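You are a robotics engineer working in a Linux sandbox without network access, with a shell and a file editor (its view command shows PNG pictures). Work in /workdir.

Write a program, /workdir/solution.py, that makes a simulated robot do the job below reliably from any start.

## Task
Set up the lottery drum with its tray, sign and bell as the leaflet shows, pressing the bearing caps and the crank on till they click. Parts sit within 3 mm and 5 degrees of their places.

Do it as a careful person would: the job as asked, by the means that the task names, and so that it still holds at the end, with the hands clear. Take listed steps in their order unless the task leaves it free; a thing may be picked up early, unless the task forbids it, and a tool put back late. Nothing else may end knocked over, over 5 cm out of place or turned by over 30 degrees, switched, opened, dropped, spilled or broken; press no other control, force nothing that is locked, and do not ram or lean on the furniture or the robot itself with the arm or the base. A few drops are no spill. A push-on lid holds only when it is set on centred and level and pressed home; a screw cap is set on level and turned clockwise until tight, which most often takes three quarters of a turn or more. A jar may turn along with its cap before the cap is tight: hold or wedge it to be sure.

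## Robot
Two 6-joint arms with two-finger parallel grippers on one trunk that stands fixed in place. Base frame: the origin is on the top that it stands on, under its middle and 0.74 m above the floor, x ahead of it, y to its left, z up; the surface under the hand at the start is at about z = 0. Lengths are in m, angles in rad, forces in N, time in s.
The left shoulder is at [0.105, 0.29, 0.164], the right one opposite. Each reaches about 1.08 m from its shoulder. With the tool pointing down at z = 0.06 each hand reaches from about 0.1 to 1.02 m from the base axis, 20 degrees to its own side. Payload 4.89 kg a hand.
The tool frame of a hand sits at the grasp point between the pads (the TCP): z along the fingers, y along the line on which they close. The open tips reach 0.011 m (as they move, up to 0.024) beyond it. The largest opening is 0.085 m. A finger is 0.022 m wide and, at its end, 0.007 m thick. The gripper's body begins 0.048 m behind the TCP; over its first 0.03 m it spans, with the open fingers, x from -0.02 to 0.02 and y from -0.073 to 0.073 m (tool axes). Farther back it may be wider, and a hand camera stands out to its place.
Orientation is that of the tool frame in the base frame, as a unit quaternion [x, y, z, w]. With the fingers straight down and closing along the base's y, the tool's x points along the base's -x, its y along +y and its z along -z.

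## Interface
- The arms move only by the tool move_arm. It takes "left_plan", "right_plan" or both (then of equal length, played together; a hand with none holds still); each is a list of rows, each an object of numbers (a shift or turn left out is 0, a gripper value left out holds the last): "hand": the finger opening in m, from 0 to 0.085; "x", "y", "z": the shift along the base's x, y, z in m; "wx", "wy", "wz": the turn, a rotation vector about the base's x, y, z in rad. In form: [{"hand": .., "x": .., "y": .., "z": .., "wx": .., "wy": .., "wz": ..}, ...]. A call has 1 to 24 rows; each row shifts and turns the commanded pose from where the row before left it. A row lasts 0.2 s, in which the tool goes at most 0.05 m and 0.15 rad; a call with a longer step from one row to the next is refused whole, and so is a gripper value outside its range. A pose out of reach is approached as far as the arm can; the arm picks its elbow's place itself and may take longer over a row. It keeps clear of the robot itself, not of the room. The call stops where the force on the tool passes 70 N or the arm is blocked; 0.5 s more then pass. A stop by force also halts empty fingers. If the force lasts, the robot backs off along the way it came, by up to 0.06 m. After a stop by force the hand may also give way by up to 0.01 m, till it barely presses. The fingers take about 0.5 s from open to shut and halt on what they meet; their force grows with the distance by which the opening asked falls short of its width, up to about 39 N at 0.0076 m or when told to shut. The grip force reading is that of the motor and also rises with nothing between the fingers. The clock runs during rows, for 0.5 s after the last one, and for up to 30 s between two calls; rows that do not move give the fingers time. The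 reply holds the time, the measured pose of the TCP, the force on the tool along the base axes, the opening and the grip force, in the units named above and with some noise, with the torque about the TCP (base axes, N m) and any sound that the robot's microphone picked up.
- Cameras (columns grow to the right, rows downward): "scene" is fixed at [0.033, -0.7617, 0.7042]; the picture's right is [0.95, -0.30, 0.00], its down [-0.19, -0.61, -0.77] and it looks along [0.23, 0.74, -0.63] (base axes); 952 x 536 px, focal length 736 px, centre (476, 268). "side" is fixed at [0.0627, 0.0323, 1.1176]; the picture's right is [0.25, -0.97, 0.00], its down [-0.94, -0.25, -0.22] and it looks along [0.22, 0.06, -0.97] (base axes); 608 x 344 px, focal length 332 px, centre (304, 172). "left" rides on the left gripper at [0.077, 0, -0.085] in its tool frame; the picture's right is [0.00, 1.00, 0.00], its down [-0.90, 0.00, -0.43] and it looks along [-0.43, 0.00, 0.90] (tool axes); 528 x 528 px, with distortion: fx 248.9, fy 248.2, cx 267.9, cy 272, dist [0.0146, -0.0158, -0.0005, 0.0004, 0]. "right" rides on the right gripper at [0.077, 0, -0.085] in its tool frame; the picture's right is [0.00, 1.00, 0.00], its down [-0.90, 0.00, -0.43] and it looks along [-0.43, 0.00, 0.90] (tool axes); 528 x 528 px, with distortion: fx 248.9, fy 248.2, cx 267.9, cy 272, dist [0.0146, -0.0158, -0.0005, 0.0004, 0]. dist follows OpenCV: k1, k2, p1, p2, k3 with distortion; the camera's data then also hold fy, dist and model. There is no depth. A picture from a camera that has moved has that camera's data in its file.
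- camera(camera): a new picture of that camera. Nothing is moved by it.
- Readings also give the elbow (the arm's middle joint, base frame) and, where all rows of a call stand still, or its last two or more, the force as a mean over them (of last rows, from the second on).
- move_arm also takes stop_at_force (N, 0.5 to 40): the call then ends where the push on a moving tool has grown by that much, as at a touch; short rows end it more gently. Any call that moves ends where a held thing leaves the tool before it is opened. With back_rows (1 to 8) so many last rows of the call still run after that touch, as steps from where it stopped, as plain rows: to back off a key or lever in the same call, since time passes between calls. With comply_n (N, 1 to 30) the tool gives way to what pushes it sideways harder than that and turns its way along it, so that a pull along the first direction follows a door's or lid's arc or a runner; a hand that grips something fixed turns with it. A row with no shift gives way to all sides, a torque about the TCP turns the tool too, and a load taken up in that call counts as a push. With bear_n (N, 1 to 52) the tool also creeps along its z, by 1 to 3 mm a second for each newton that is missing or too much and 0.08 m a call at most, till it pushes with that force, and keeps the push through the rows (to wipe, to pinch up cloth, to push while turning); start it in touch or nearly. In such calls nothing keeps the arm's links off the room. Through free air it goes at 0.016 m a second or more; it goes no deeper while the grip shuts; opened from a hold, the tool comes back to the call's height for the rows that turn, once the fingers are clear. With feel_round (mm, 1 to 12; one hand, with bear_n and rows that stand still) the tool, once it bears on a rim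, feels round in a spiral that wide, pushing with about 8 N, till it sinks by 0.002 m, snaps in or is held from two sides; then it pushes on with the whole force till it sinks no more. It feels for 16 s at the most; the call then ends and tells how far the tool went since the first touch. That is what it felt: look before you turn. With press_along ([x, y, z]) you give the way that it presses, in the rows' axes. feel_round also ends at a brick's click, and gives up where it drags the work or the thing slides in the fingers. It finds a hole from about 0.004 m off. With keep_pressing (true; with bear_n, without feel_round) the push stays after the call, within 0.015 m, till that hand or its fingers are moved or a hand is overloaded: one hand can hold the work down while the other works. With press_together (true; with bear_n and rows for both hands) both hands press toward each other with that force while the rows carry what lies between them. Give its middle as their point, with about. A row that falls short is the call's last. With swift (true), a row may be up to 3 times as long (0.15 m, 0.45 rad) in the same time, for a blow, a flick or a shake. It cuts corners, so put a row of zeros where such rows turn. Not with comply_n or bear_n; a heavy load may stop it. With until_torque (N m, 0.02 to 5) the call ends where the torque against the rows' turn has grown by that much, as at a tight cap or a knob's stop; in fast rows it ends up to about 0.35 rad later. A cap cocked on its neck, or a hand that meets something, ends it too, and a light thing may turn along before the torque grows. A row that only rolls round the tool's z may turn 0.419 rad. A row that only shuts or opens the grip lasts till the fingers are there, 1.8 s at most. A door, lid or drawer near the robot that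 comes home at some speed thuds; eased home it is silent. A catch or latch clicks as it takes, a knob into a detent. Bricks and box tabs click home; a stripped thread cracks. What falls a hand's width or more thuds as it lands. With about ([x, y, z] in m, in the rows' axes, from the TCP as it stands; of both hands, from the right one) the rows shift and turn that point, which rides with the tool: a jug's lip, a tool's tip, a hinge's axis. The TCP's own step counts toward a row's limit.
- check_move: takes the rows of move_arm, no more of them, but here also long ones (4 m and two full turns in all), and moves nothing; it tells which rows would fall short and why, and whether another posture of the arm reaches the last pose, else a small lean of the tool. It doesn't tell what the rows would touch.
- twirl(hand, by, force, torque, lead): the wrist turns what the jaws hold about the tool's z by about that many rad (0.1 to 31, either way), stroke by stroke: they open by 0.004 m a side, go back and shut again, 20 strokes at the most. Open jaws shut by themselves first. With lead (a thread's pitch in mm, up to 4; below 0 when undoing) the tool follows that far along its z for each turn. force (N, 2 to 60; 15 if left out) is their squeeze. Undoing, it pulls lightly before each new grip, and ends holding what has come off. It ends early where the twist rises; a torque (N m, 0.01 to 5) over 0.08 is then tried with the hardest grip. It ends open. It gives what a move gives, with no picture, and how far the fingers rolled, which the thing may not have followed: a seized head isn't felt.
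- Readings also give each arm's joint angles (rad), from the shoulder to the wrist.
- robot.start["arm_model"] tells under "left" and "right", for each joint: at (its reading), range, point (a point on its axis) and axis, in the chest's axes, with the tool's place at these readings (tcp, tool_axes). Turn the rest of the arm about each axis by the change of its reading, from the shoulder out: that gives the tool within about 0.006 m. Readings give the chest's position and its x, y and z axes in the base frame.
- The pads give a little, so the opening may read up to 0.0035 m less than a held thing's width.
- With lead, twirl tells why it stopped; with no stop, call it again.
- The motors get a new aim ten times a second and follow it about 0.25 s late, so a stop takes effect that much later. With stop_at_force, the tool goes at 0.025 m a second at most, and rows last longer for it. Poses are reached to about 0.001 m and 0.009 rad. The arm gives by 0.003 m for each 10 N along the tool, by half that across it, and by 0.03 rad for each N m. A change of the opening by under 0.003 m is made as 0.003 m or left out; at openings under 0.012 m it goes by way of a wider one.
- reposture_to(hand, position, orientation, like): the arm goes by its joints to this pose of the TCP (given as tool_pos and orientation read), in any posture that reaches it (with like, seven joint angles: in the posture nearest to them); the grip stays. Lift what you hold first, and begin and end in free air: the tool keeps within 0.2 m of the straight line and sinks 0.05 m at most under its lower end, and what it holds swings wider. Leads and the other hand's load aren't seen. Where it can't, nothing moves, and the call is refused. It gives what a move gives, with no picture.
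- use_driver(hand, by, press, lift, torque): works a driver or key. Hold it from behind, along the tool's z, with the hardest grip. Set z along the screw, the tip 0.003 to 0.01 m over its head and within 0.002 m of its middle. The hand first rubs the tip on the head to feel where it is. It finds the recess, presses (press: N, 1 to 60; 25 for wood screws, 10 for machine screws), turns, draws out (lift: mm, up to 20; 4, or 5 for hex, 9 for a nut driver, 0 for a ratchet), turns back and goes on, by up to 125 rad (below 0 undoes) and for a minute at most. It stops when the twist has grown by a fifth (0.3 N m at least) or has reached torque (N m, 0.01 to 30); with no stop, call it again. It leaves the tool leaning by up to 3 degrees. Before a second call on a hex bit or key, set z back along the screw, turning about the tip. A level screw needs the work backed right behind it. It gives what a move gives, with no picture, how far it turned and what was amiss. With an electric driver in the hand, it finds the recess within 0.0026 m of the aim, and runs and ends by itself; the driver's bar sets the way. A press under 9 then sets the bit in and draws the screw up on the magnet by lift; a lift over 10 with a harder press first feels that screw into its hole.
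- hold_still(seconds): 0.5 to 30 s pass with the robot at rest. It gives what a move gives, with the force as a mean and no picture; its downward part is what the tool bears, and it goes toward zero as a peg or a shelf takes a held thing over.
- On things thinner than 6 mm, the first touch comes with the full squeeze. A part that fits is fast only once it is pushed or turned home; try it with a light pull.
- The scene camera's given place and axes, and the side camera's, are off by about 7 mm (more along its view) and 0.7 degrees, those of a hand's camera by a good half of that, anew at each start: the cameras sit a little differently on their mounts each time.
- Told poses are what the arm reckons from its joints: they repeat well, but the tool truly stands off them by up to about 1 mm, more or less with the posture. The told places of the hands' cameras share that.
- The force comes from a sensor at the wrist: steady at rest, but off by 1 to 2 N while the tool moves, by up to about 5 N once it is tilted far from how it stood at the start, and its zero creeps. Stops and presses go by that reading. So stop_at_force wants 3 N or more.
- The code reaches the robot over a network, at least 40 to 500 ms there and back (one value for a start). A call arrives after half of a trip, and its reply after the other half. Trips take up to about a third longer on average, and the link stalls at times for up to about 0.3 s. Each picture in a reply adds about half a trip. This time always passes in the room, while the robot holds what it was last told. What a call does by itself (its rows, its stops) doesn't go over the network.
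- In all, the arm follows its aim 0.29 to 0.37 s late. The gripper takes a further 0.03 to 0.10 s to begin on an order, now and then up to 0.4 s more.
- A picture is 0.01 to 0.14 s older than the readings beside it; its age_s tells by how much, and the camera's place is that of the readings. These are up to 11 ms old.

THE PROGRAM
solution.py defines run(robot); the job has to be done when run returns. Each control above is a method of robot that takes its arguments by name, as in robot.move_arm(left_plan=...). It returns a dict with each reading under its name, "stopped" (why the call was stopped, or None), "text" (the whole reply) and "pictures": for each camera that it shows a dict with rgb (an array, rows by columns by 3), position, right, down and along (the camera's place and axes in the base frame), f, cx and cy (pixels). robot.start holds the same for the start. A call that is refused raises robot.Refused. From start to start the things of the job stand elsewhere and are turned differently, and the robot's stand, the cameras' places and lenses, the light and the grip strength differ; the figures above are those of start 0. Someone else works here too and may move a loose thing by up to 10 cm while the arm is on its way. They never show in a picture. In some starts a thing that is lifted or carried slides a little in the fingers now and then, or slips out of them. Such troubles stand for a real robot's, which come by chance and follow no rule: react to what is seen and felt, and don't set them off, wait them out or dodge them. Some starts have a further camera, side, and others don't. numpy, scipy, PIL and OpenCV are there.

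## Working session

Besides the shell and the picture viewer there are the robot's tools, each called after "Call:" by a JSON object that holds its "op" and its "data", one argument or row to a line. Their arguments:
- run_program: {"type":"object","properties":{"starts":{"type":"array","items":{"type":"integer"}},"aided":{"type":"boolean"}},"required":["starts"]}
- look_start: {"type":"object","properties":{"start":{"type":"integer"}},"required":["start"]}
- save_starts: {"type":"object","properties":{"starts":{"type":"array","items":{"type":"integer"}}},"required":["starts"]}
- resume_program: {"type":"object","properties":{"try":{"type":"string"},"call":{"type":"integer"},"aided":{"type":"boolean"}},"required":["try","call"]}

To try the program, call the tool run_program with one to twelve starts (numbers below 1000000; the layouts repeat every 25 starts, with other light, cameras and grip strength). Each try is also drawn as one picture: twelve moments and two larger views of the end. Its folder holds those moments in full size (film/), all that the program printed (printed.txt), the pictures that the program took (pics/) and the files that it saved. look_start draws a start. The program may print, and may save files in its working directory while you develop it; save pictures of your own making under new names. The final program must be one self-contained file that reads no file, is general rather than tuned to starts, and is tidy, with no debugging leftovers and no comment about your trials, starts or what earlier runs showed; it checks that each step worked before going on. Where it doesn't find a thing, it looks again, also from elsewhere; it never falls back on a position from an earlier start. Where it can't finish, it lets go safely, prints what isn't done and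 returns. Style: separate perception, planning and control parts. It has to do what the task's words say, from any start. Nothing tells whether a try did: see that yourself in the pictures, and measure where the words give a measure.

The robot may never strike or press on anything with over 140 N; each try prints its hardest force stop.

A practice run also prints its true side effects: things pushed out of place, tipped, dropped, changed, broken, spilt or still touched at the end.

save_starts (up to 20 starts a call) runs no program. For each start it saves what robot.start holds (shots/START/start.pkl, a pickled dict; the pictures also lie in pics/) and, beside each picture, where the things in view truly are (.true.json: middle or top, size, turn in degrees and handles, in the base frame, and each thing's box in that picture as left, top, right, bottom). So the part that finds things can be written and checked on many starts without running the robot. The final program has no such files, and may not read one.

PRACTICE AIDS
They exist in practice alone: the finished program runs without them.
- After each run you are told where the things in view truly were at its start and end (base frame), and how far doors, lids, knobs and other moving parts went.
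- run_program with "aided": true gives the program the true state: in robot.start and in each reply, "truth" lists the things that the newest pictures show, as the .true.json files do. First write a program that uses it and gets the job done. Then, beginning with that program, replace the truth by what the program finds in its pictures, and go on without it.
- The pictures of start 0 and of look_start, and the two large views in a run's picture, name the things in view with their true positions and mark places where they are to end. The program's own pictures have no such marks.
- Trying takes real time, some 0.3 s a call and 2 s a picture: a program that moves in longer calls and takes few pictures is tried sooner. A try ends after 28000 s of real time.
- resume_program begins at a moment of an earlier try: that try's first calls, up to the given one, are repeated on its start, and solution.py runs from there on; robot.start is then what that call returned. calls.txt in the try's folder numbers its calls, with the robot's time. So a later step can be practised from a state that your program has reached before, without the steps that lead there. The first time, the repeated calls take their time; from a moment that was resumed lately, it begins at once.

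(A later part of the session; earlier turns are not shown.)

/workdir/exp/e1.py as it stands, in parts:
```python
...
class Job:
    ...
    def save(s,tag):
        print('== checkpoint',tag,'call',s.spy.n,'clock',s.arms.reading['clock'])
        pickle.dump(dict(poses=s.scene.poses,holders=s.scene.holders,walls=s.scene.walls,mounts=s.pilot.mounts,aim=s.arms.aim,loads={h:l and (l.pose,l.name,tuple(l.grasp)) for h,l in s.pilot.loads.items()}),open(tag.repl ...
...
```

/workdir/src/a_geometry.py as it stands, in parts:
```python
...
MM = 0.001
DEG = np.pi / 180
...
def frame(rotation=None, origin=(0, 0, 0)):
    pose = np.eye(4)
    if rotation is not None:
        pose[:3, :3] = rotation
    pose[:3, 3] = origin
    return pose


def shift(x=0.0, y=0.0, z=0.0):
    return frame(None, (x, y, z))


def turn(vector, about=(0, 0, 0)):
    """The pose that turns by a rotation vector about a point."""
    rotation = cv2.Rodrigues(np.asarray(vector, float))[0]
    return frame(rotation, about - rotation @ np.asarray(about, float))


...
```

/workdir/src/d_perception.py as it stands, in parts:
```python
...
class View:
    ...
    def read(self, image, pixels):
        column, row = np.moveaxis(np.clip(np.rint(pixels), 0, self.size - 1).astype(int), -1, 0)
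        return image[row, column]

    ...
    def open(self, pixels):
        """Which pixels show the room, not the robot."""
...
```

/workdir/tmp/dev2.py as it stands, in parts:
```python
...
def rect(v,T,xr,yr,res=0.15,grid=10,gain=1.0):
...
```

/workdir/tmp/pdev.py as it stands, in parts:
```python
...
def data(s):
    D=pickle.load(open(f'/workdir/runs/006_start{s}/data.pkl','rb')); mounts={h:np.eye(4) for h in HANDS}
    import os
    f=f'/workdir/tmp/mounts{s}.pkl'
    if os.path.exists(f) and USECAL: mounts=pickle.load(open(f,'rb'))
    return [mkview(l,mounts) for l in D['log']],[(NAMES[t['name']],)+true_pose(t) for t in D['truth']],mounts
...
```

```bash
cd /workdir && cat exp/lib.py exp/e1.py exp/r2.py
```

```text
import pickle
np.set_printoptions(precision=2,suppress=True,linewidth=170)
NAMES={'lottery drum base':'base','drum post':'post','prize sign':'sign','post rack':'rack','ball tray':'tray','bearing cap':'cap','hand bell':'bell','lottery drum':'drum','drum crank':'crank','lottery drum leaflet':'leaflet'}
def six(D): return np.r_[D[:3,3]*1000,Rotation.from_matrix(D[:3,:3]).as_rotvec()/DEG]
class Spy:
    """wraps the robot: counts calls, keeps truth"""
    def __init__(s,robot):
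        s.r=robot; s.start=robot.start; s.Refused=robot.Refused; s.n=0; s.truth={}; s.last=[]; s.note(robot.start); s.loud=False
    def note(s,r):
        if r.get('truth'):
            s.last=[t for t in r['truth'] if isinstance(t,dict) and 'centre' in t]
            for t in s.last:
                if t['name'] in NAMES: s.truth[(t['name'],tuple(np.round(t['centre'],2)))]=t
    def __getattr__(s,k):
        f=getattr(s.r,k)
        def g(**kw):
            r=f(**kw); s.n+=1; s.note(r)
            if k=='move_arm' and (s.loud or r['stopped'] or r.get('heard')):
                print('   [%d]'%s.n,{a:b for a,b in kw.items() if 'plan' not in a},brief(r))
            return r
        return g
KNOWN={'text','pictures','truth','clock','chest position','chest axes'}|{h+'_'+k for h in HANDS for k in('tool_pos','orientation','wrist_force','moment','width','gripper_force','joint angles','elbow')}
def from_truth(spy,scene):
    count={}
    T=[(NAMES[t['name']],true_pose(t)[1]) for t in spy.truth.values()]
    R=[p for n,p in T if n=='rack'][0]; S=[p for n,p in T if n=='sign'][0]
    if (inverse(R)@S)[1,3]<0: R=R@HALF_TURN
    scene.add('rack',R)
    for n,p in RACK_PLACES.items(): scene.add(n,R@p,'rack')
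    for n,p in T:
        if n=='cap': count[n]=count.get(n,0)+1; scene.add('cap %d'%count[n],p)
        elif n not in('rack','post','sign'): scene.add(n,p)
    L=scene.poses['leaflet']
    scene.walls=[np.r_[-L[:3,0],L[:3,0]@L[:3,3]+0.09],np.r_[-L[:3,1],L[:3,1]@L[:3,3]+0.55]]
def show_truth(spy,scene,*kinds):
    B=inverse(scene.poses['base'])
    for t in spy.last:
        if NAMES.get(t['name']) in kinds: print('      truth',t['name'],place(B,t['centre'])*1000,'yaw',round(wrap(t['yaw']*DEG-heading(scene.poses['base']))/DEG,1),'tilt',t['tilt'],t['foot_top_z'],{k:v for k,v in t.items() if k not in('name','centre','size','yaw','tilt','foot_top_z','box')})
def true_pose(t):
    """pose of my model from a truth entry of a part at rest at the start"""
    c=np.array(t['centre']); a=t['yaw']*DEG; n=t['name']; G=shift(c[0],c[1],0)
    if n=='lottery drum base': return BASE,G@turn(Z*a)
    if n=='drum post': return POST,G@turn(Z*a)@shift(0,0,.024)
    if n=='prize sign': return SIGN,G@turn(Z*a)@shift(0,0,.024)
    if n=='post rack': return RACK,G@turn(Z*(a+np.pi/2))
    if n=='ball tray': return TRAY,G@turn(Z*a)
    if n=='bearing cap': return CAP,G@turn(Z*a)
    if n=='hand bell': return BELL,G
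    if n=='lottery drum': return DRUM,G@turn(Z*(a+np.pi))@shift(-.009,0,.0693)
    if n=='drum crank': return CRANK,G@turn(Z*(a+np.pi/2))@shift(-.028,.0228,.011)@turn(-X*np.pi/2)
    if n=='lottery drum leaflet': return LEAFLET,G@turn(Z*(a+np.pi/2))
    return None,None

def brief(r):
    return ' | '.join((a+': '+str(b))[:230] for a,b in r.items() if a not in KNOWN and b and 'joints allow' not in a and 'mean force' not in a and not a.startswith('stopped in')).replace("the force on the tool changed by as much as was asked; the commanded pose now lies on the row's line, as far along as the tool got",'force')

def in_pads(tool, pose, grasp):
    error = inverse(pose @ grasp.tool) @ tool
    slide = np.r_[error[:3, 3], Rotation.from_matrix(error[:3, :3]).as_rotvec()] * (1, 0, 1, 0, 1, 0)
    return inverse(grasp.tool @ twist(slide))
SLIDING=np.array([5*MM,0.1*MM,5*MM,0.1*DEG,5*DEG,0.1*DEG])
class Job:
    def __init__(s,robot):
        s.spy=Spy(robot); s.arms=Arms(s.spy); s.scene=Scene(); s.pilot=Pilot(s.arms,s.scene)
    def save(s,tag):
        print('== checkpoint',tag,'call',s.spy.n,'clock',s.arms.reading['clock'])
        pickle.dump(dict(poses=s.scene.poses,holders=s.scene.holders,walls=s.scene.walls,mounts=s.pilot.mounts,aim=s.arms.aim,loads={h:l and (l.pose,l.name,tuple(l.grasp)) for h,l in s.pilot.loads.items()}),open(tag.replace(' ','')+'.pkl','wb'))
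    def load(s,path):
        D=pickle.load(open(path,'rb')); s.scene.poses,s.scene.holders,s.scene.walls,s.pilot.mounts,s.arms.aim=D['poses'],D['holders'],D['walls'],D['mounts'],D['aim']
        s.pilot.loads={h:l and Load(kind_of(l[1]).shape,l[0],l[1],Grasp(*l[2])) for h,l in D['loads'].items()}
    def calibrate(s):
        arms,scene,pilot=s.arms,s.scene,s.pilot
        arms.play({h:[shift(z=(0.45-arms.aim[h][2,3])*k/6)@arms.aim[h] for k in range(1,7)] for h in HANDS})
        for h in HANDS: pilot.view(h)
        from_truth(s.spy,scene)
        for h in('right','left'):
            B=scene.poses['base']
            P=[shift(B[0,3]+dx,B[1,3]+dy,0.27)@DOWN for dx in(-0.04,0,0.04,0.08) for dy in(-0.04,0,0.04)]
            pilot.go_to_best(h,P,[5*np.linalg.norm(p[:2,3]-B[:2,3]) for p in P]); q=arms.joints(h); V=[]
            for roll in(0,-1.9,1.9):
                q[5]=roll; pilot.go(h,q.copy()); V.append(pilot.view(h))
            scene.move('base',fit(BASE,B,V,scene.bodies('base'),reaches=(10,6,3,2.5),calibrate=True))
            print(h,'mount',six(pilot.mounts[h]),'base',six(inverse(B)@scene.poses['base']))
    def refit(s,name,view,**kw):
        scene=s.scene; shape=kind_of(name).shape; old=scene.poses[name]; others=scene.bodies(name)+s.pilot.carried()
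        P=fit(shape,old,[view],others,**kw); print('   refit',name,six(inverse(old)@P),np.round(likeness(shape,P,[view],others),2)); scene.move(name,P)
    def pick(s,name,targets=None,grasps=None):
        arms,scene,pilot=s.arms,s.scene,s.pilot; kind=kind_of(name)
        c=plan_carry({h:pilot.space(h,name,alone=True) for h in HANDS},kind,scene.poses[name],targets or [scene.seat(name)@t for t in kind.twins],grasps)
        h=c.hand; tool=scene.poses[name]@c.grasp.tool; s.twin=inverse(scene.seat(name))@c.target
        print(name,h,'slant',round(slant(tool)/DEG),round(slant(c.target@c.grasp.tool)/DEG),'width',c.grasp.width,c.opening,'cost',round(c.cost,2))
        pilot.make_way(h,tool,c.target@c.grasp.tool)
        pilot.go(h,backed_off(tool,0.06),c.opening); s.refit(name,pilot.view(h))
        tool=scene.poses[name]@c.grasp.tool
        arms.straight(h,backed_off(tool,0.045)); print('   touched',arms.feel(h,tool,6,0.005)); arms.settle(h,tool,np.zeros(3))
        held=in_pads(arms.pose(h),scene.poses[name],c.grasp); arms.set_fingers(h,0)
        print('   width',arms.opening(h),'force',arms.force(h))
        scene.remove(name); pilot.loads[h]=Load(kind.shape,held,name,c.grasp)
        arms.straight(h,shift(z=0.04)@arms.aim[h],0.006); arms.rest(h); print('   lifted force',arms.force(h))
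        return h
    def in_hand(s,h,view):
        l=s.pilot.loads[h]; T=s.arms.pose(h); P=fit(l.shape,T@l.pose,[view],spread=SLIDING,axes=T,held=True)
        print('   in hand',six(inverse(T)@P@inverse(l.pose)),np.round(likeness(l.shape,P,[view],held=True),2))
    def hover(s,h):
        arms,scene,pilot=s.arms,s.scene,s.pilot; l=pilot.loads[h]; name=l.name; e=STEPS[name].entry
        tool=scene.seat(name)@s.twin@inverse(l.pose)
        pilot.go(h,shift(z=0.11 if name=='drum' else e+0.025)@tool)
        v=pilot.view(h); s.refit('base',v,reaches=(4,2.5)); s.in_hand(h,v)
        tool=scene.seat(name)@s.twin@inverse(l.pose)
        up=shift(z=e+0.005)@tool
        arms.feel(h,up,5,0.005); arms.settle(h,up,l.pose[:3,3])
    def where(s,h,tag):
        l=s.pilot.loads[h]; D=inverse(s.scene.seat(l.name)@s.twin)@s.arms.pose(h)@l.pose
        print('   ',tag,'off seat',six(D),'force',s.arms.force(h),'w',s.arms.opening(h)); return D[2,3]
    def put(s,h):
        arms,scene,pilot=s.arms,s.scene,s.pilot; l=pilot.loads[h]; name=l.name; e=STEPS[name].entry
        s.hover(h); s.where(h,'above')
        t=arms.feel(h,shift(z=-e-0.011)@arms.aim[h],5,0.0015); z=s.where(h,'down %s'%t)
        if z>e-3*MM:
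            s.spy.loud=True; arms.play({h:[arms.aim[h]]*2},bear_n=10,feel_round=4,press_along=[0,0,-1]); arms.aim[h]=arms.pose(h); s.where(h,'felt'); s.spy.loud=False
    def release(s,h):
        arms,scene,pilot=s.arms,s.scene,s.pilot; l=pilot.loads[h]; name=l.name
        arms.set_fingers(h,min(l.grasp.width+RELEASE_GAP,WIDEST)); pilot.loads[h]=None; scene.add(name,scene.seat(name)@s.twin,'base')
        arms.straight(h,backed_off(arms.aim[h],0.06),0.01); v=pilot.view(h)
        P=fit(l.shape,scene.poses[name],[v],scene.bodies(name),spread=np.array([3*MM]*3+[3*DEG]*3)); print('   placed',six(inverse(scene.poses[name])@P),np.round(likeness(l.shape,P,[v],scene.bodies(name)),2))
        show_truth(s.spy,scene,name.split()[0],'base')
def run(robot):
    j=Job(robot); j.load('/workdir/runs/014_start0/in.pkl'); arms=j.arms; h='right'; g='left'; scene=j.scene; l=j.pilot.loads[h]; B=scene.poses['base']; d=B[:3,0]
    def tr(*k): j.pilot.view(h); show_truth(j.spy,scene,*k)
    arms.play({h:[shift(*0.002*k*d)@arms.aim[h] for k in(1,2,3,4)],g:[shift(*-0.003*k*d)@arms.aim[g] for k in(1,2,3,4)]}); print(arms.force(h),arms.force(g))
    for k in HANDS: arms.aim[k]=arms.pose(k)
    arms.straight(g,shift(*-0.03*d+0.08*Z)@arms.aim[g]); tr('crank','drum'); j.save('clicked')
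    arms.set_fingers(h,0.034); tr('crank','drum'); arms.straight(h,shift(z=0.08)@arms.aim[h]); tr('crank','drum'); robot.hold_still(seconds=5); tr('crank','drum')
    j.pilot.loads[h]=None; scene.add('crank',scene.seat('crank'),'base')
    for name in('sign','bell'):
        h=j.pick(name); j.put(h); j.release(h); j.save(name)
    tr('crank','drum'); robot.camera(camera='scene')
```

```bash
cd /workdir && ls runs runs/015_start0 tmp start0/pics shots | head -120; cat build.py; cat tmp/pdev.py tmp/mock.py tmp/collect.py
```

```text
runs:
002_start1
003_start0
004_start0
005_start0
006_start25
006_start26
006_start27
006_start28
006_start29
006_start30
006_start31
006_start32
006_start33
006_start34
006_start35
006_start36
007_start0
008_start0
009_start0
010_start0
011_start0
012_start0
013_start0
014_start0
015_start0

runs/015_start0:
bell.pkl
calls.txt
clicked.pkl
film
film.png
pics
printed.txt
sign.pkl
solution.py

shots:
0
1
10
11
2
3
4
5
6
7
8
9

start0/pics:
000_left.json
000_left.png
000_right.json
000_right.png
000_scene.json
000_scene.png
000_side.json
000_side.png

tmp:
a.png
b.png
c.png
cal.py
cal0.pkl
cal0_1.0.pkl
cal0_2.2.pkl
cal2.py
col.py
collect.py
d.png
dev.py
dev2.py
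explib.py
explib2.py
grid.py
keepout.py
l0.png
l1.png
l2.png
m0.png
m1.png
m1.py
m2.png
m2.py
m3.py
mock.py
mont.py
mounts25.pkl
mounts26.pkl
mounts27.pkl
mounts28.pkl
mounts29.pkl
mounts30.pkl
mounts31.pkl
mounts32.pkl
mounts33.pkl
mounts34.pkl
mounts35.pkl
mounts36.pkl
o1.txt
o2.txt
pdev.py
t1.py
t10.py
t11.py
t12.py
t13.py
t14.py
t15.py
t16.py
t17.py
t2.py
t3.py
t3b.py
t4.py
t5.py
import sys,glob
files=sys.argv[1:] or sorted(glob.glob('/workdir/src/*.py'))
open('/workdir/solution.py','w').write('\n'.join(open(f).read() for f in files))
exec(open('/workdir/tmp/dev.py').read())
for f in 'b_parts c_robot d_perception'.split(): exec(compile(open(f'/workdir/src/{f}.py').read(),f,'exec'))
exec(open('/workdir/tmp/truth.py').read())
NAMES={'lottery drum base':'base','drum post':'post','prize sign':'sign','post rack':'rack','ball tray':'tray','bearing cap':'cap','hand bell':'bell','lottery drum':'drum','drum crank':'crank','lottery drum leaflet':'leaflet'}
def mkview(l,mounts):
    r=l['read']; h=l['hand']; bodies=[(MAST,SAME)]; C=[]
    for k in HANDS:
        P=frame(Rotation.from_quat(r[k+'_orientation']).as_matrix(),r[k+'_tool_pos']); bodies.append((gripper(min(max(r[k+'_width'],0),WIDEST)),P))
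        C.append(forward(k,np.delete(r[k+'_joint angles'],2))[1][0])
        if k==h: tool=P
    v=View(l['pic'],mounts[h],bodies,(np.vstack(C),np.tile(BALL_RADII,2))); v.tag=l['tag']; v.hand=h; v.rgb=l['pic']['rgb']; v.tool=tool
    return v
def data(s):
    D=pickle.load(open(f'/workdir/runs/006_start{s}/data.pkl','rb')); mounts={h:np.eye(4) for h in HANDS}
    import os
    f=f'/workdir/tmp/mounts{s}.pkl'
    if os.path.exists(f) and USECAL: mounts=pickle.load(open(f,'rb'))
    return [mkview(l,mounts) for l in D['log']],[(NAMES[t['name']],)+true_pose(t) for t in D['truth']],mounts
USECAL=True
def overlay(v,shape,P,size=400,pad=1.25,draw=True,gam=0.6):
    c=v.project(place(P,shape.corners)); mid=(c.min(0)+c.max(0))/2; r=(c.max(0)-c.min(0)).max()/2*pad; k=size/(2*r)
    A=np.array([[-k,0,size/2+k*mid[0]],[0,-k,size/2+k*mid[1]]]); im=cv2.warpAffine(v.rgb,A,(size,size),flags=cv2.INTER_CUBIC); im=(255*(im/255.)**gam).astype(np.uint8).copy()
    if draw:
        picked,px,ac,rim=_edges_in(v,shape,P); ok=~shape.hides(shape.edge_points[picked],place(inverse(P),v.eye))
        for p,m in zip(px[ok],rim[ok]): cv2.circle(im,tuple(np.rint(A@np.r_[p,1]).astype(int)),1,(0,255,0) if m else (0,255,255),-1)
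    return im
import pickle,glob,json,time,sys
class Mock:
    class Refused(Exception): pass
    def __init__(s,n):
        s.start=pickle.load(open(f'/workdir/shots/{n}/start.pkl','rb'))
        T={}
        for f in glob.glob(f'/workdir/shots/{n}/pics/*.true.json'):
            for t in json.load(open(f))['things']: T[(t['name'],tuple(t['centre']))]=t
        s.start['truth']=list(T.values()); s.r=dict(s.start); s.calls=0
        s.P={h:frame(Rotation.from_quat(s.r[h+'_orientation']).as_matrix(),s.r[h+'_tool_pos']) for h in HANDS}
    def move_arm(s,left_plan=None,right_plan=None,**kw):
        s.r=dict(s.r); s.calls+=1
        for h,rows in(('left',left_plan),('right',right_plan)):
            if not rows: continue
            assert 1<=len(rows)<=24
            for r in rows:
                d=np.array([r.get(k,0) for k in('x','y','z')]); w=np.array([r.get(k,0) for k in('wx','wy','wz')])
                assert np.linalg.norm(d)<=0.05 and np.linalg.norm(w)<=0.15
                s.P[h]=shift(*d)@turn(w,s.P[h][:3,3])@s.P[h]
                if 'hand' in r: s.r[h+'_width']=r['hand']
            q=joints_for(h,s.P[h])
            if q is None: print('MOCK: out of reach',h)
            else: s.r[h+'_joint angles']=list(np.insert(q,2,0))
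            s.r[h+'_tool_pos']=list(s.P[h][:3,3]); s.r[h+'_orientation']=list(Rotation.from_matrix(s.P[h][:3,:3]).as_quat())
        s.r['clock']+=0.9+0.2*len(left_plan or right_plan)
        return s.r
    def camera(s,camera): return dict(pictures={camera:s.start['pictures'][camera]},truth=s.start['truth'])

import pickle
NAMES={'lottery drum base':'base','drum post':'post','prize sign':'sign','post rack':'rack','ball tray':'tray','bearing cap':'cap','hand bell':'bell','lottery drum':'drum','drum crank':'crank','lottery drum leaflet':'leaflet'}
def run(robot):
    arms=Arms(robot); T={}; log=[]
    def note(r):
        for t in r.get('truth') or []:
            if isinstance(t,dict) and 'centre' in t and true_pose(t)[0] is not None: T[(t['name'],tuple(np.round(t['centre'],2)))]=t
    note(robot.start)
    def rd(): return {k:v for k,v in arms.reading.items() if k not in('pictures','truth','arm_model')}
    def snap(h,tag):
        r=robot.camera(camera=h); note(r)
        log.append(dict(tag=tag,hand=h,pic=r['pictures'][h],read=rd()))
    def things(): return [(NAMES[t['name']],)+true_pose(t) for t in T.values()]
    def space(h,other=True,skip=None):
        L=[p for n,s,p in things() if 'leaflet' in n][0]
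        walls=[np.r_[-L[:3,0],L[:3,0]@L[:3,3]+0.09],np.r_[-L[:3,1],L[:3,1]@L[:3,3]+0.58]]
        o=OTHER[h]
        return Space(h,walls,[(s,p) for n,s,p in things() if skip is None or gap(skip,p)[0]>1e-4]+[(MAST,np.eye(4))],arms.joints(o) if other else None,arms.opening(o))
    def goto(h,q,lowest=0.2,w=WIDEST):
        r=plan_route(space(h),arms.joints(h),q,w,lowest=lowest)
        if r is None: print('no route',h); return False
        arms.follow(h,*r,opening=w); return True
    def make_way(h,tools):
        o=OTHER[h]; now=arms.joints(o); P=parks(space(o))
        P=list(P[np.argsort(np.abs(P-now).max(axis=1))])
        if arms.pose(o)[2,3]>0.4: P=[now]+P
        q,room=plan_park(h,P,np.vstack([work_of(h,*tools),arms.joints(h)]),WIDEST)
        if q is not None and q is not now: goto(o,q)
    def go_best(h,poses,costs):
        b=best_pose(space(h,False),poses,costs,arms.joints(h),WIDEST)
        if b is None: print('no pose',h); return False
        make_way(h,[b[0]])
        return goto(h,joints_for(h,b[0]))
    try:
        for h in HANDS: log.append(dict(tag='start',hand=h,pic=robot.start['pictures'][h],read=rd()))
        arms.play({h:[shift(z=(0.45-arms.aim[h][2,3])*k/6)@arms.aim[h] for k in range(1,7)] for h in HANDS})
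        for h in HANDS: snap(h,'risen')
        goto('right',joints_for('right',shift(0.36,-0.14,0.42)@turn(-20*DEG*Y)@DOWN)); snap('right','ahead')
        B=[p for n,s,p in things() if 'base' in n][0]
        for h in('right','left'):
            y=0.3 if h=='left' else -0.2
            P=[shift(x,y+dy,0.42)@DOWN for x in(0.26,0.3,0.34,0.38) for dy in(-0.05,0,0.05)]
            if go_best(h,P,[5*np.linalg.norm(p[:2,3]-(0.28,y)) for p in P]): snap(h,'over')
            P=[shift(B[0,3]+dx,B[1,3]+dy,0.27)@DOWN for dx in(-0.04,0,0.04,0.08) for dy in(-0.04,0,0.04)]
            if go_best(h,P,[5*np.linalg.norm(p[:2,3]-B[:2,3]) for p in P]):
                q=arms.joints(h)
                for roll in(0,-1.9,1.9):
                    q[5]=roll
                    if goto(h,q.copy()): snap(h,'cal')
        todo=[]
        for n,s,p in things():
            if n in('base','leaflet','rack') or n=='post' and any(t[0]=='post' for t in todo): continue
            c=plan_carry({h:space(h,False,p) for h in HANDS},KINDS[n],p,[p])
            if c is None: print('no grasp',n); continue
            todo.append((n,s,p,c))
        for n,s,p,c in sorted(todo,key=lambda t:t[3].hand):
            tool=backed_off(p@c.grasp.tool,0.06); make_way(c.hand,[tool])
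            if goto(c.hand,joints_for(c.hand,tool),w=c.opening): snap(c.hand,n)
    except Trouble as e: print('TROUBLE',e)
    print(arms.reading['clock'])
    pickle.dump(dict(log=log,truth=list(T.values())),open('data.pkl','wb'))
```

View /workdir/start0/pics/000_scene.png

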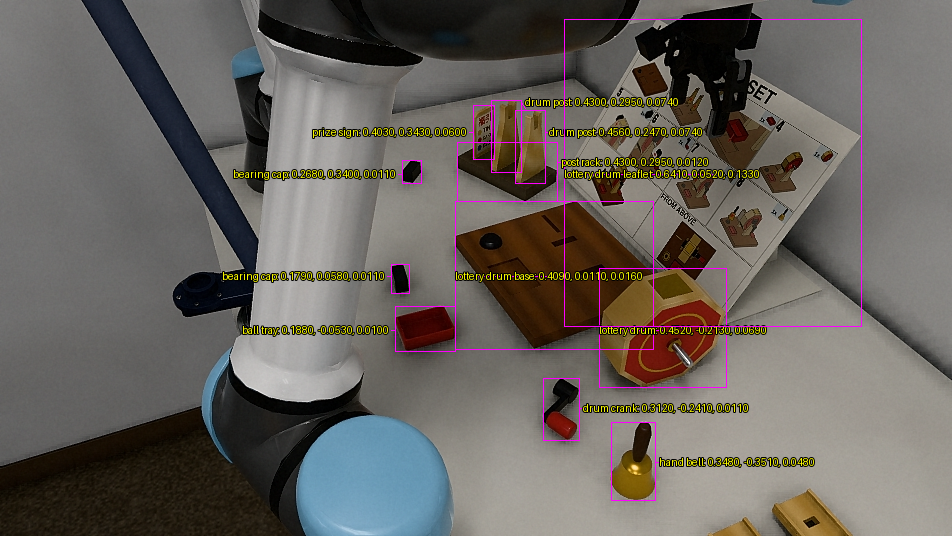

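```bash
cd /workdir && ls -t tmp/*.png | head -20; cat runs/015_start0/printed.txt; ls runs/015_start0/pics runs/015_start0/film; cat tmp/t11.py; cat tmp/t17.py; cat tmp/dev.py tmp/grid.py
```

```text
tmp/a.png
tmp/b.png
tmp/d.png
tmp/c.png
tmp/l2.png
tmp/l1.png
tmp/l0.png
tmp/m2.png
tmp/m1.png
tmp/m0.png
[-0.5  0.6 -1.2] [ 1.  -0.5 -1.4]
      truth lottery drum [  9.13  37.03 117.69] yaw -90.8 tilt 90 [0.038, 0.197] {}
      truth drum crank [ 80.7   14.16 116.72] yaw -89.8 tilt 90 [0.106, 0.128] {}
== checkpoint clicked call 3 clock 546.6
      truth lottery drum [  8.73  34.06 116.69] yaw 90.2 tilt 90 [0.023, 0.211] {}
      truth drum crank [ 80.12  17.26 102.72] yaw -89.8 tilt 90 [0.073, 0.132] {}
      truth lottery drum [  8.73  34.06 116.69] yaw 90.2 tilt 90 [0.023, 0.211] {}
      truth drum crank [ 80.12  17.26 102.72] yaw -89.8 tilt 90 [0.073, 0.132] {}
      truth lottery drum [  8.73  34.06 116.69] yaw 90.2 tilt 90 [0.023, 0.211] {}
      truth drum crank [ 80.12  17.26 102.72] yaw -89.8 tilt 90 [0.073, 0.132] {}
sign left slant 0 0 width 0.006 0.026000000000000002 cost 0.15
   refit sign [-1.6   0.28 -0.22 -0.07 -0.01  0.59] [0.96 1.  ]
   touched False
   width 0.0059 force [0.1 0.3 0.6]
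   lifted force [ 0.3  0.2 -0.2]
   refit base [ 0.2   0.13  0.   -0.   -0.04  0.34] [0.64 0.41]
   in hand [-2.18  0.47  1.51 -0.    0.67  0.11] [0.9 1. ]
    above off seat [ 0.23  0.15 18.71  0.2  -0.11 -0.23] force [0.3 0.1 0.2] w 0.0059
   [32] {'stop_at_force': 5} stopped: stopped in row 8 (left hand): force
    down True off seat [-0.14 -0.31 11.01  0.13 -0.02 -0.23] force [-0.3  0.6 -0.1] w 0.0059
   [33] {'bear_n': 10, 'feel_round': 4, 'press_along': [0, 0, -1]} stopped: stopped in row 2 (left hand): it sank and bears again, or is held from two sides; the commanded pose is now the measured one | the left tool went since the first touch: [-0.004, 0.0019, 0.0001]
    felt off seat [-2.07 -2.53 -0.17  1.23 -0.59  0.01] force [-0.4  0.6  1.1] w 0.0059
   placed [-2.75 -2.47 -2.61 -0.39  1.28  0.1 ] [0.91 0.91]
      truth lottery drum base [-1.39 -2.11 15.71] yaw -0.1 tilt 0 [0.0, 0.031] {}
      truth prize sign [-89.64  37.74  57.73] yaw -0.1 tilt 0 [0.008, 0.108] {}
== checkpoint sign call 36 clock 616.9
bell right slant 0 0 width 0.016 0.036000000000000004 cost 0.18
   refit bell [-0.44 -0.53  0.43  0.06  0.01 -2.63] [0.63 1.  ]
   touched False
   width 0.0164 force [1.3 0.5 0.4]
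   lifted force [ 0.8  0.4 -1.7]
   refit base [-0.55 -2.33  0.01  0.05  0.12  0.13] [0.55 0.31]
   in hand [ 2.78  0.04 -2.82 -0.07 -1.16  0.  ] [0.54 1.  ]
    above off seat [ 1.04  0.47 13.6   0.29  0.11 -0.11] force [-0.3  0.  -0.7] w 0.0164
   [59] {'stop_at_force': 5} stopped: stopped in row 13 (right hand): force
    down True off seat [ 1.32  0.9   0.09  0.21  0.04 -0.11] force [0.3 0.8 1.4] w 0.0164
   placed [ 2.11  6.47  2.49  2.85 -0.37  1.34] [0.46 1.  ]
      truth lottery drum base [-0.88  0.24 15.7 ] yaw -0.2 tilt 0 [0.0, 0.031] {}
      truth hand bell [-86.63 -68.13  69.67] yaw -19.2 tilt 0 [0.022, 0.118] {}
== checkpoint bell call 62 clock 663.1
      truth lottery drum [  8.08  35.44 116.66] yaw 90.8 tilt 90 [0.019, 0.215] {}
      truth drum crank [78.94 22.15 97.79] yaw -89.2 tilt 90 [0.064, 0.132] {}
runs/015_start0/film:
00_501s.png
01_529s.png
02_529s.png
03_557s.png
04_590s.png
05_590s.png
06_622s.png
07_622s.png
08_656s.png
09_664s.png
10_664s.png
11_665s.png

runs/015_start0/pics:
344_right.json
344_right.png
347_right.json
347_right.png
349_right.json
349_right.png
351_right.json
351_right.png
354_right.json
354_right.png
359_left.json
359_left.png
373_left.json
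373_left.png
383_left.json
383_left.png
389_right.json
389_right.png
401_right.json
401_right.png
411_right.json
411_right.png
412_right.json
412_right.png
413_scene.json
413_scene.png
exec(open('/workdir/tmp/pdev.py').read()); USECAL=False
def err(P,T,k):
    if k=='bell': return np.r_[(P[:2,3]-T[:2,3])*1000,0]
    E=[inverse(T@t)@P for t in KINDS[k].twins]; D=min(E,key=lambda D:gap(D,SAME)[1]); return np.r_[np.linalg.norm(D[:3,3])*1000,gap(D,SAME)[1]/DEG]
for s in map(int,sys.argv[1:]):
    V,T,M=data(s); first=[v for v in V if v.tag in('start','risen','ahead')]
    t=time.time(); w=left_wall([v for v in first if v.hand=='left']); L=[t[2] for t in T if t[0]=='leaflet'][0]
    print(s,'wall',round(w@np.r_[L[:3,3],1]*1000),round((np.arctan2(w[0],-w[1])-heading(L))/DEG,1),round(time.time()-t,1))
    others=[]
    for k,shape,turns in(('leaflet',LEAFLET,np.arange(-20,21,5)*DEG),('base',BASE,np.arange(0,360,15)*DEG)):
        t=time.time(); vs=first if k=='leaflet' else [v for v in V if v.tag in('start','risen','ahead','over')]
        F=search(shape,[SAME],turns,vs,(0.6,0.05) if k=='leaflet' else (0.3,0.05),(0.15,0.35) if k=='leaflet' else (0.25,0.5),others)
        print('   ',k,[(round(float(f[0]),2),*map(float,np.round(err(f[1],[t[2] for t in T if t[0]==k][0],k),1))) for f in F[:4]],round(time.time()-t,1))
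        others.append((shape,[t[2] for t in T if t[0]==k][0]))
exec(open('/workdir/tmp/pdev.py').read())
def err(P,k,T):
    best=None
    for t in T:
        if t[0]!=k: continue
        Tp=t[2]
        if k=='rack':
            S=[t[2] for t in T if t[0]=='sign'][0]; Tp=Tp if (inverse(Tp)@S)[1,3]>0 else Tp@HALF_TURN
        tw=[SAME] if k=='rack' else KINDS[k].twins
        D=min([inverse(Tp@w)@P for w in tw],key=lambda D:gap(D,SAME)[1]); e=(round(float(np.linalg.norm(D[:3,3])*1000)),0 if k=='bell' else round(float(gap(D,SAME)[1]/DEG)))
        if best is None or e<best: best=e
    return best
for s in map(int,sys.argv[1:]):
    V,T,M=data(s); vs=[v for v in V if v.tag in('start','risen','ahead','over','cal')]
    others=[(t[1],t[2]) for t in T if t[0] in('base','leaflet')]; print(s,len(vs))
    for k,shape,turns in(('rack',FULL_RACK,range(0,360,15)),('drum',DRUM,range(0,360,15)),('tray',TRAY,range(0,180,15)),('bell',BELL,[0]),('crank',CRANK,range(0,360,15)),('cap',CAP,range(0,180,20))):
        t=time.time(); F=search(shape,KINDS[k].rests[:1],np.array(turns)*DEG,vs,(0.3,0.0),(0.32,0.6),others)
        print('   ',k,' '.join('%.2f%s'%(f[0],str(err(f[1],k,T)).replace(' ','')) for f in F[:5]),' t',round(time.time()-t,1))
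        others+=[(t[1],t[2]) for t in T if t[0]==k or k=='rack' and t[0] in('post','sign')]
import sys,pickle,glob,json,time
import numpy as np
np.set_printoptions(precision=2,suppress=True,linewidth=170)
exec(open('/workdir/src/a_geometry.py').read())
class V0:
    def __init__(s,p):
        s.rgb=p['rgb']; s.told=frame(Rotation.from_matrix(np.c_[p['right'],p['down'],p['along']]).as_matrix(),p['position']); s.pose=s.told.copy()
        s.f=np.array([p['f'],p.get('fy',p['f'])]); s.c=np.array([p['cx'],p['cy']]); s.d=np.array(p.get('dist',np.zeros(5)))
    def project(s,P):
        q=place(inverse(s.pose),P); x=q[...,0]/q[...,2]; y=q[...,1]/q[...,2]; r=x*x+y*y; k1,k2,p1,p2,k3=s.d
        g=1+r*(k1+r*(k2+r*k3))
        return np.stack([x*g+2*p1*x*y+p2*(r+2*x*x),y*g+p1*(r+2*y*y)+2*p2*x*y],-1)*s.f+s.c+OFF
OFF=np.zeros(2)
def load(n): return pickle.load(open(n+'.pkl','rb'))
def rect(v,T,xr,yr,res=0.15,grid=10,gain=1.0):
    xs=np.arange(xr[0],xr[1],res); ys=np.arange(yr[1],yr[0],-res)
    P=np.stack(np.broadcast_arrays(xs[None,:],ys[:,None],0.0),-1)*MM
    uv=v.project(place(T,P)).astype(np.float32)
    im=cv2.remap(v.rgb,uv[...,0],uv[...,1],cv2.INTER_CUBIC)
    im=(255*np.clip(im/255.*gain,0,1)**0.7).astype(np.uint8)
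    o=im.copy()
    for g in np.arange(np.ceil(xr[0]/grid)*grid,xr[1],grid):
        i=int(round((g-xr[0])/res)); cv2.line(o,(i,0),(i,len(ys)),(0,255,255),1); cv2.putText(im,str(int(g)),(i-8,12),0,0.4,(0,0,255),1); cv2.putText(o,str(int(g)),(i-8,12),0,0.4,(0,0,255),1)
    for g in np.arange(np.ceil(yr[0]/grid)*grid,yr[1],grid):
        i=int(round((yr[1]-g)/res)); cv2.line(o,(0,i),(len(xs),i),(0,255,255),1); cv2.putText(im,str(int(g)),(0,i+4),0,0.4,(0,0,255),1); cv2.putText(o,str(int(g)),(0,i+4),0,0.4,(0,0,255),1)
    return cv2.addWeighted(im,0.7,o,0.3,0)
def save(name,ims,cols=None):
    cols=cols or len(ims); h=max(i.shape[0] for i in ims); w=max(i.shape[1] for i in ims)
    W=np.zeros((h*((len(ims)+cols-1)//cols),w*cols,3),np.uint8)
    for k,i in enumerate(ims): W[(k//cols)*h:(k//cols)*h+i.shape[0],(k%cols)*w:(k%cols)*w+i.shape[1]]=i
    cv2.imwrite(name,W[...,::-1])
def peaks(v,uv,n,L=6):
    im=cv2.GaussianBlur(v.rgb.astype(np.float32),(0,0),0.6); im=np.sqrt(im+4)
    s=np.arange(-L,L+.01,0.25); t=np.stack([-n[:,1],n[:,0]],1); pr=0
    for k in(-1,0,1):
        g=(uv[:,None]+k*t[:,None]+s[None,:,None]*n[:,None]).astype(np.float32); pr=pr+cv2.remap(im,g[...,0],g[...,1],cv2.INTER_CUBIC)/3
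    d=np.linalg.norm(pr[:,4:]-pr[:,:-4],axis=2); s=s[2:-2]
    i=np.clip((d*np.exp(-s**2/(2*(L*.7)**2))).argmax(1),1,len(s)-2); r=np.arange(len(i))
    for _ in range(3): i=np.clip(i+(d[r,i+1]>d[r,i])-(d[r,i-1]>d[r,i]).astype(int),1,len(s)-2)
    a,b,c=d[r,i-1],d[r,i],d[r,i+1]
    return s[i]+0.25*np.clip(0.5*(a-c)/np.minimum(a-2*b+c,-1e-6),-1,1),b
def fingermask(v,uv):
    x,y=uv[:,0],uv[:,1]
    return (x>8)&(x<520)&(y>8)&((y<305)|((np.abs(x-266)<75)&(y<390)))
import sys
from PIL import Image
out=sys.argv[1]; cols=int(sys.argv[2]); sc=float(sys.argv[3]); fs=sys.argv[4:]
ims=[Image.open(f).convert('RGB') for f in fs]
ims=[i.rotate(180) if i.size==(528,528) else i for i in ims]
ims=[i.resize((int(i.width*sc),int(i.height*sc)),Image.LANCZOS) for i in ims]
w=max(i.width for i in ims);h=max(i.height for i in ims)
W=Image.new('RGB',(w*cols,h*((len(ims)+cols-1)//cols)))
for k,i in enumerate(ims): W.paste(i,((k%cols)*w,(k//cols)*h))
W.save(out)
```

View /workdir/runs/015_start0/film.png

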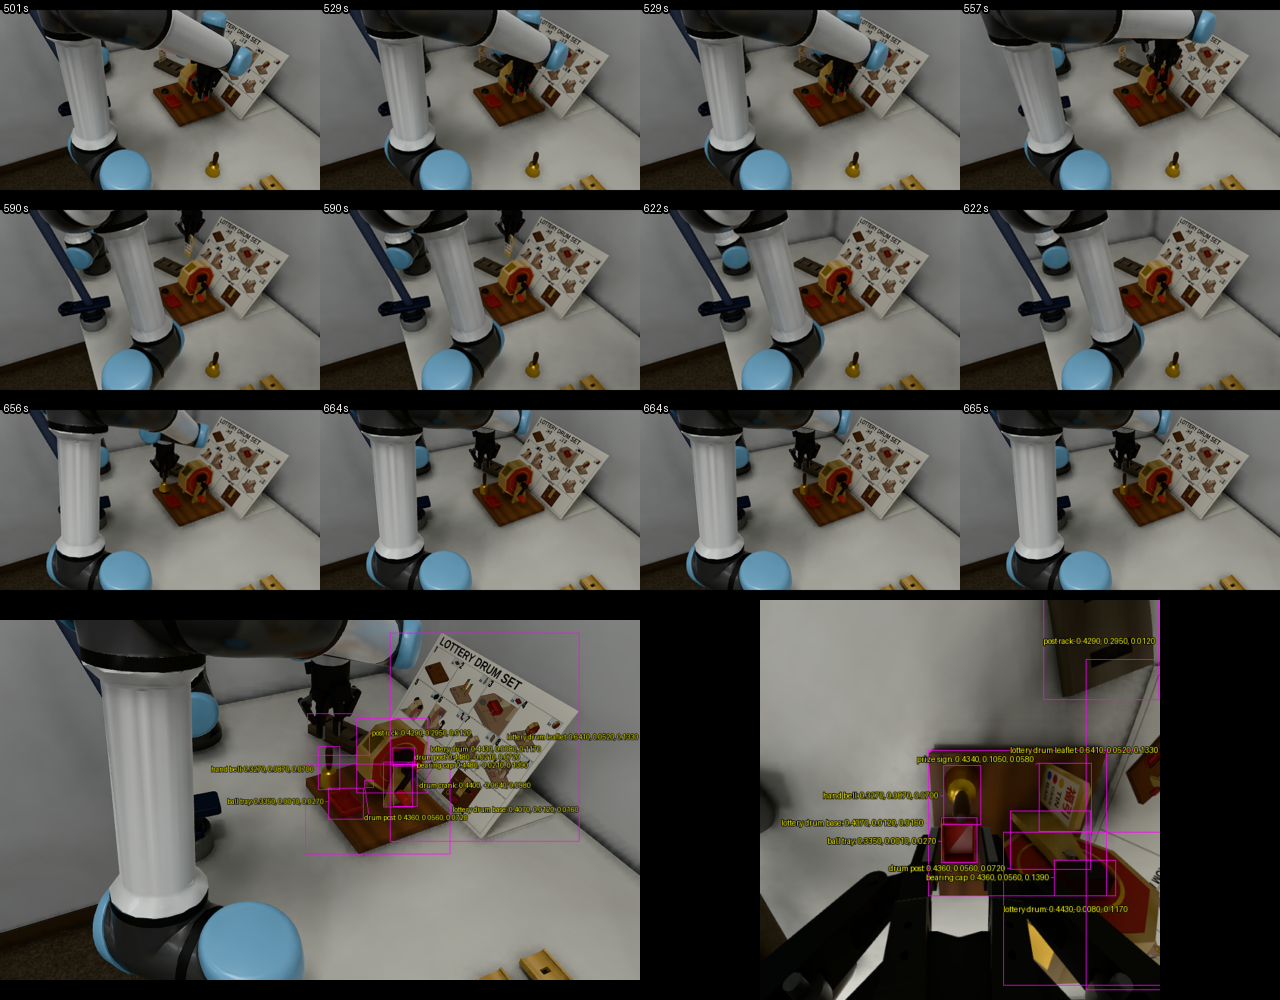

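```bash
cd /workdir && cat > tmp/t20.py <<'EOF'
exec(open('/workdir/tmp/pdev.py').read())
ims=[]
for s in (25,):
    V,T,M=data(s); L=[t[2] for t in T if t[0]=='leaflet'][0]
    sheet=L@shift(-96.5*MM,0,2*MM)@turn(30*DEG*Y)@frame(np.c_[-Y,Z,-X])
    for v in V:
        if v.tag in('ahead','start') and v.hand=='right': ims.append(rect(v,sheet,(-215,215),(-5,308),res=0.5,grid=1000))
save('tmp/a.png',ims,2)
EOF
python tmp/t20.py; ls runs/002_start1/pics runs/003_start0/pics | head -40
```

```text
runs/002_start1/pics:
000_left.json
000_left.png
000_right.json
000_right.png
000_scene.json
000_scene.png
000_side.json
000_side.png

runs/003_start0/pics:
000_left.json
000_left.png
000_right.json
000_right.png
000_scene.json
000_scene.png
000_side.json
000_side.png
003_right.json
003_right.png
006_right.json
006_right.png
008_right.json
008_right.png
010_right.json
010_right.png
013_right.json
013_right.png
015_right.json
015_right.png
017_right.json
017_right.png
020_right.json
020_right.png
022_right.json
022_right.png
024_right.json
024_right.png
027_right.json
```

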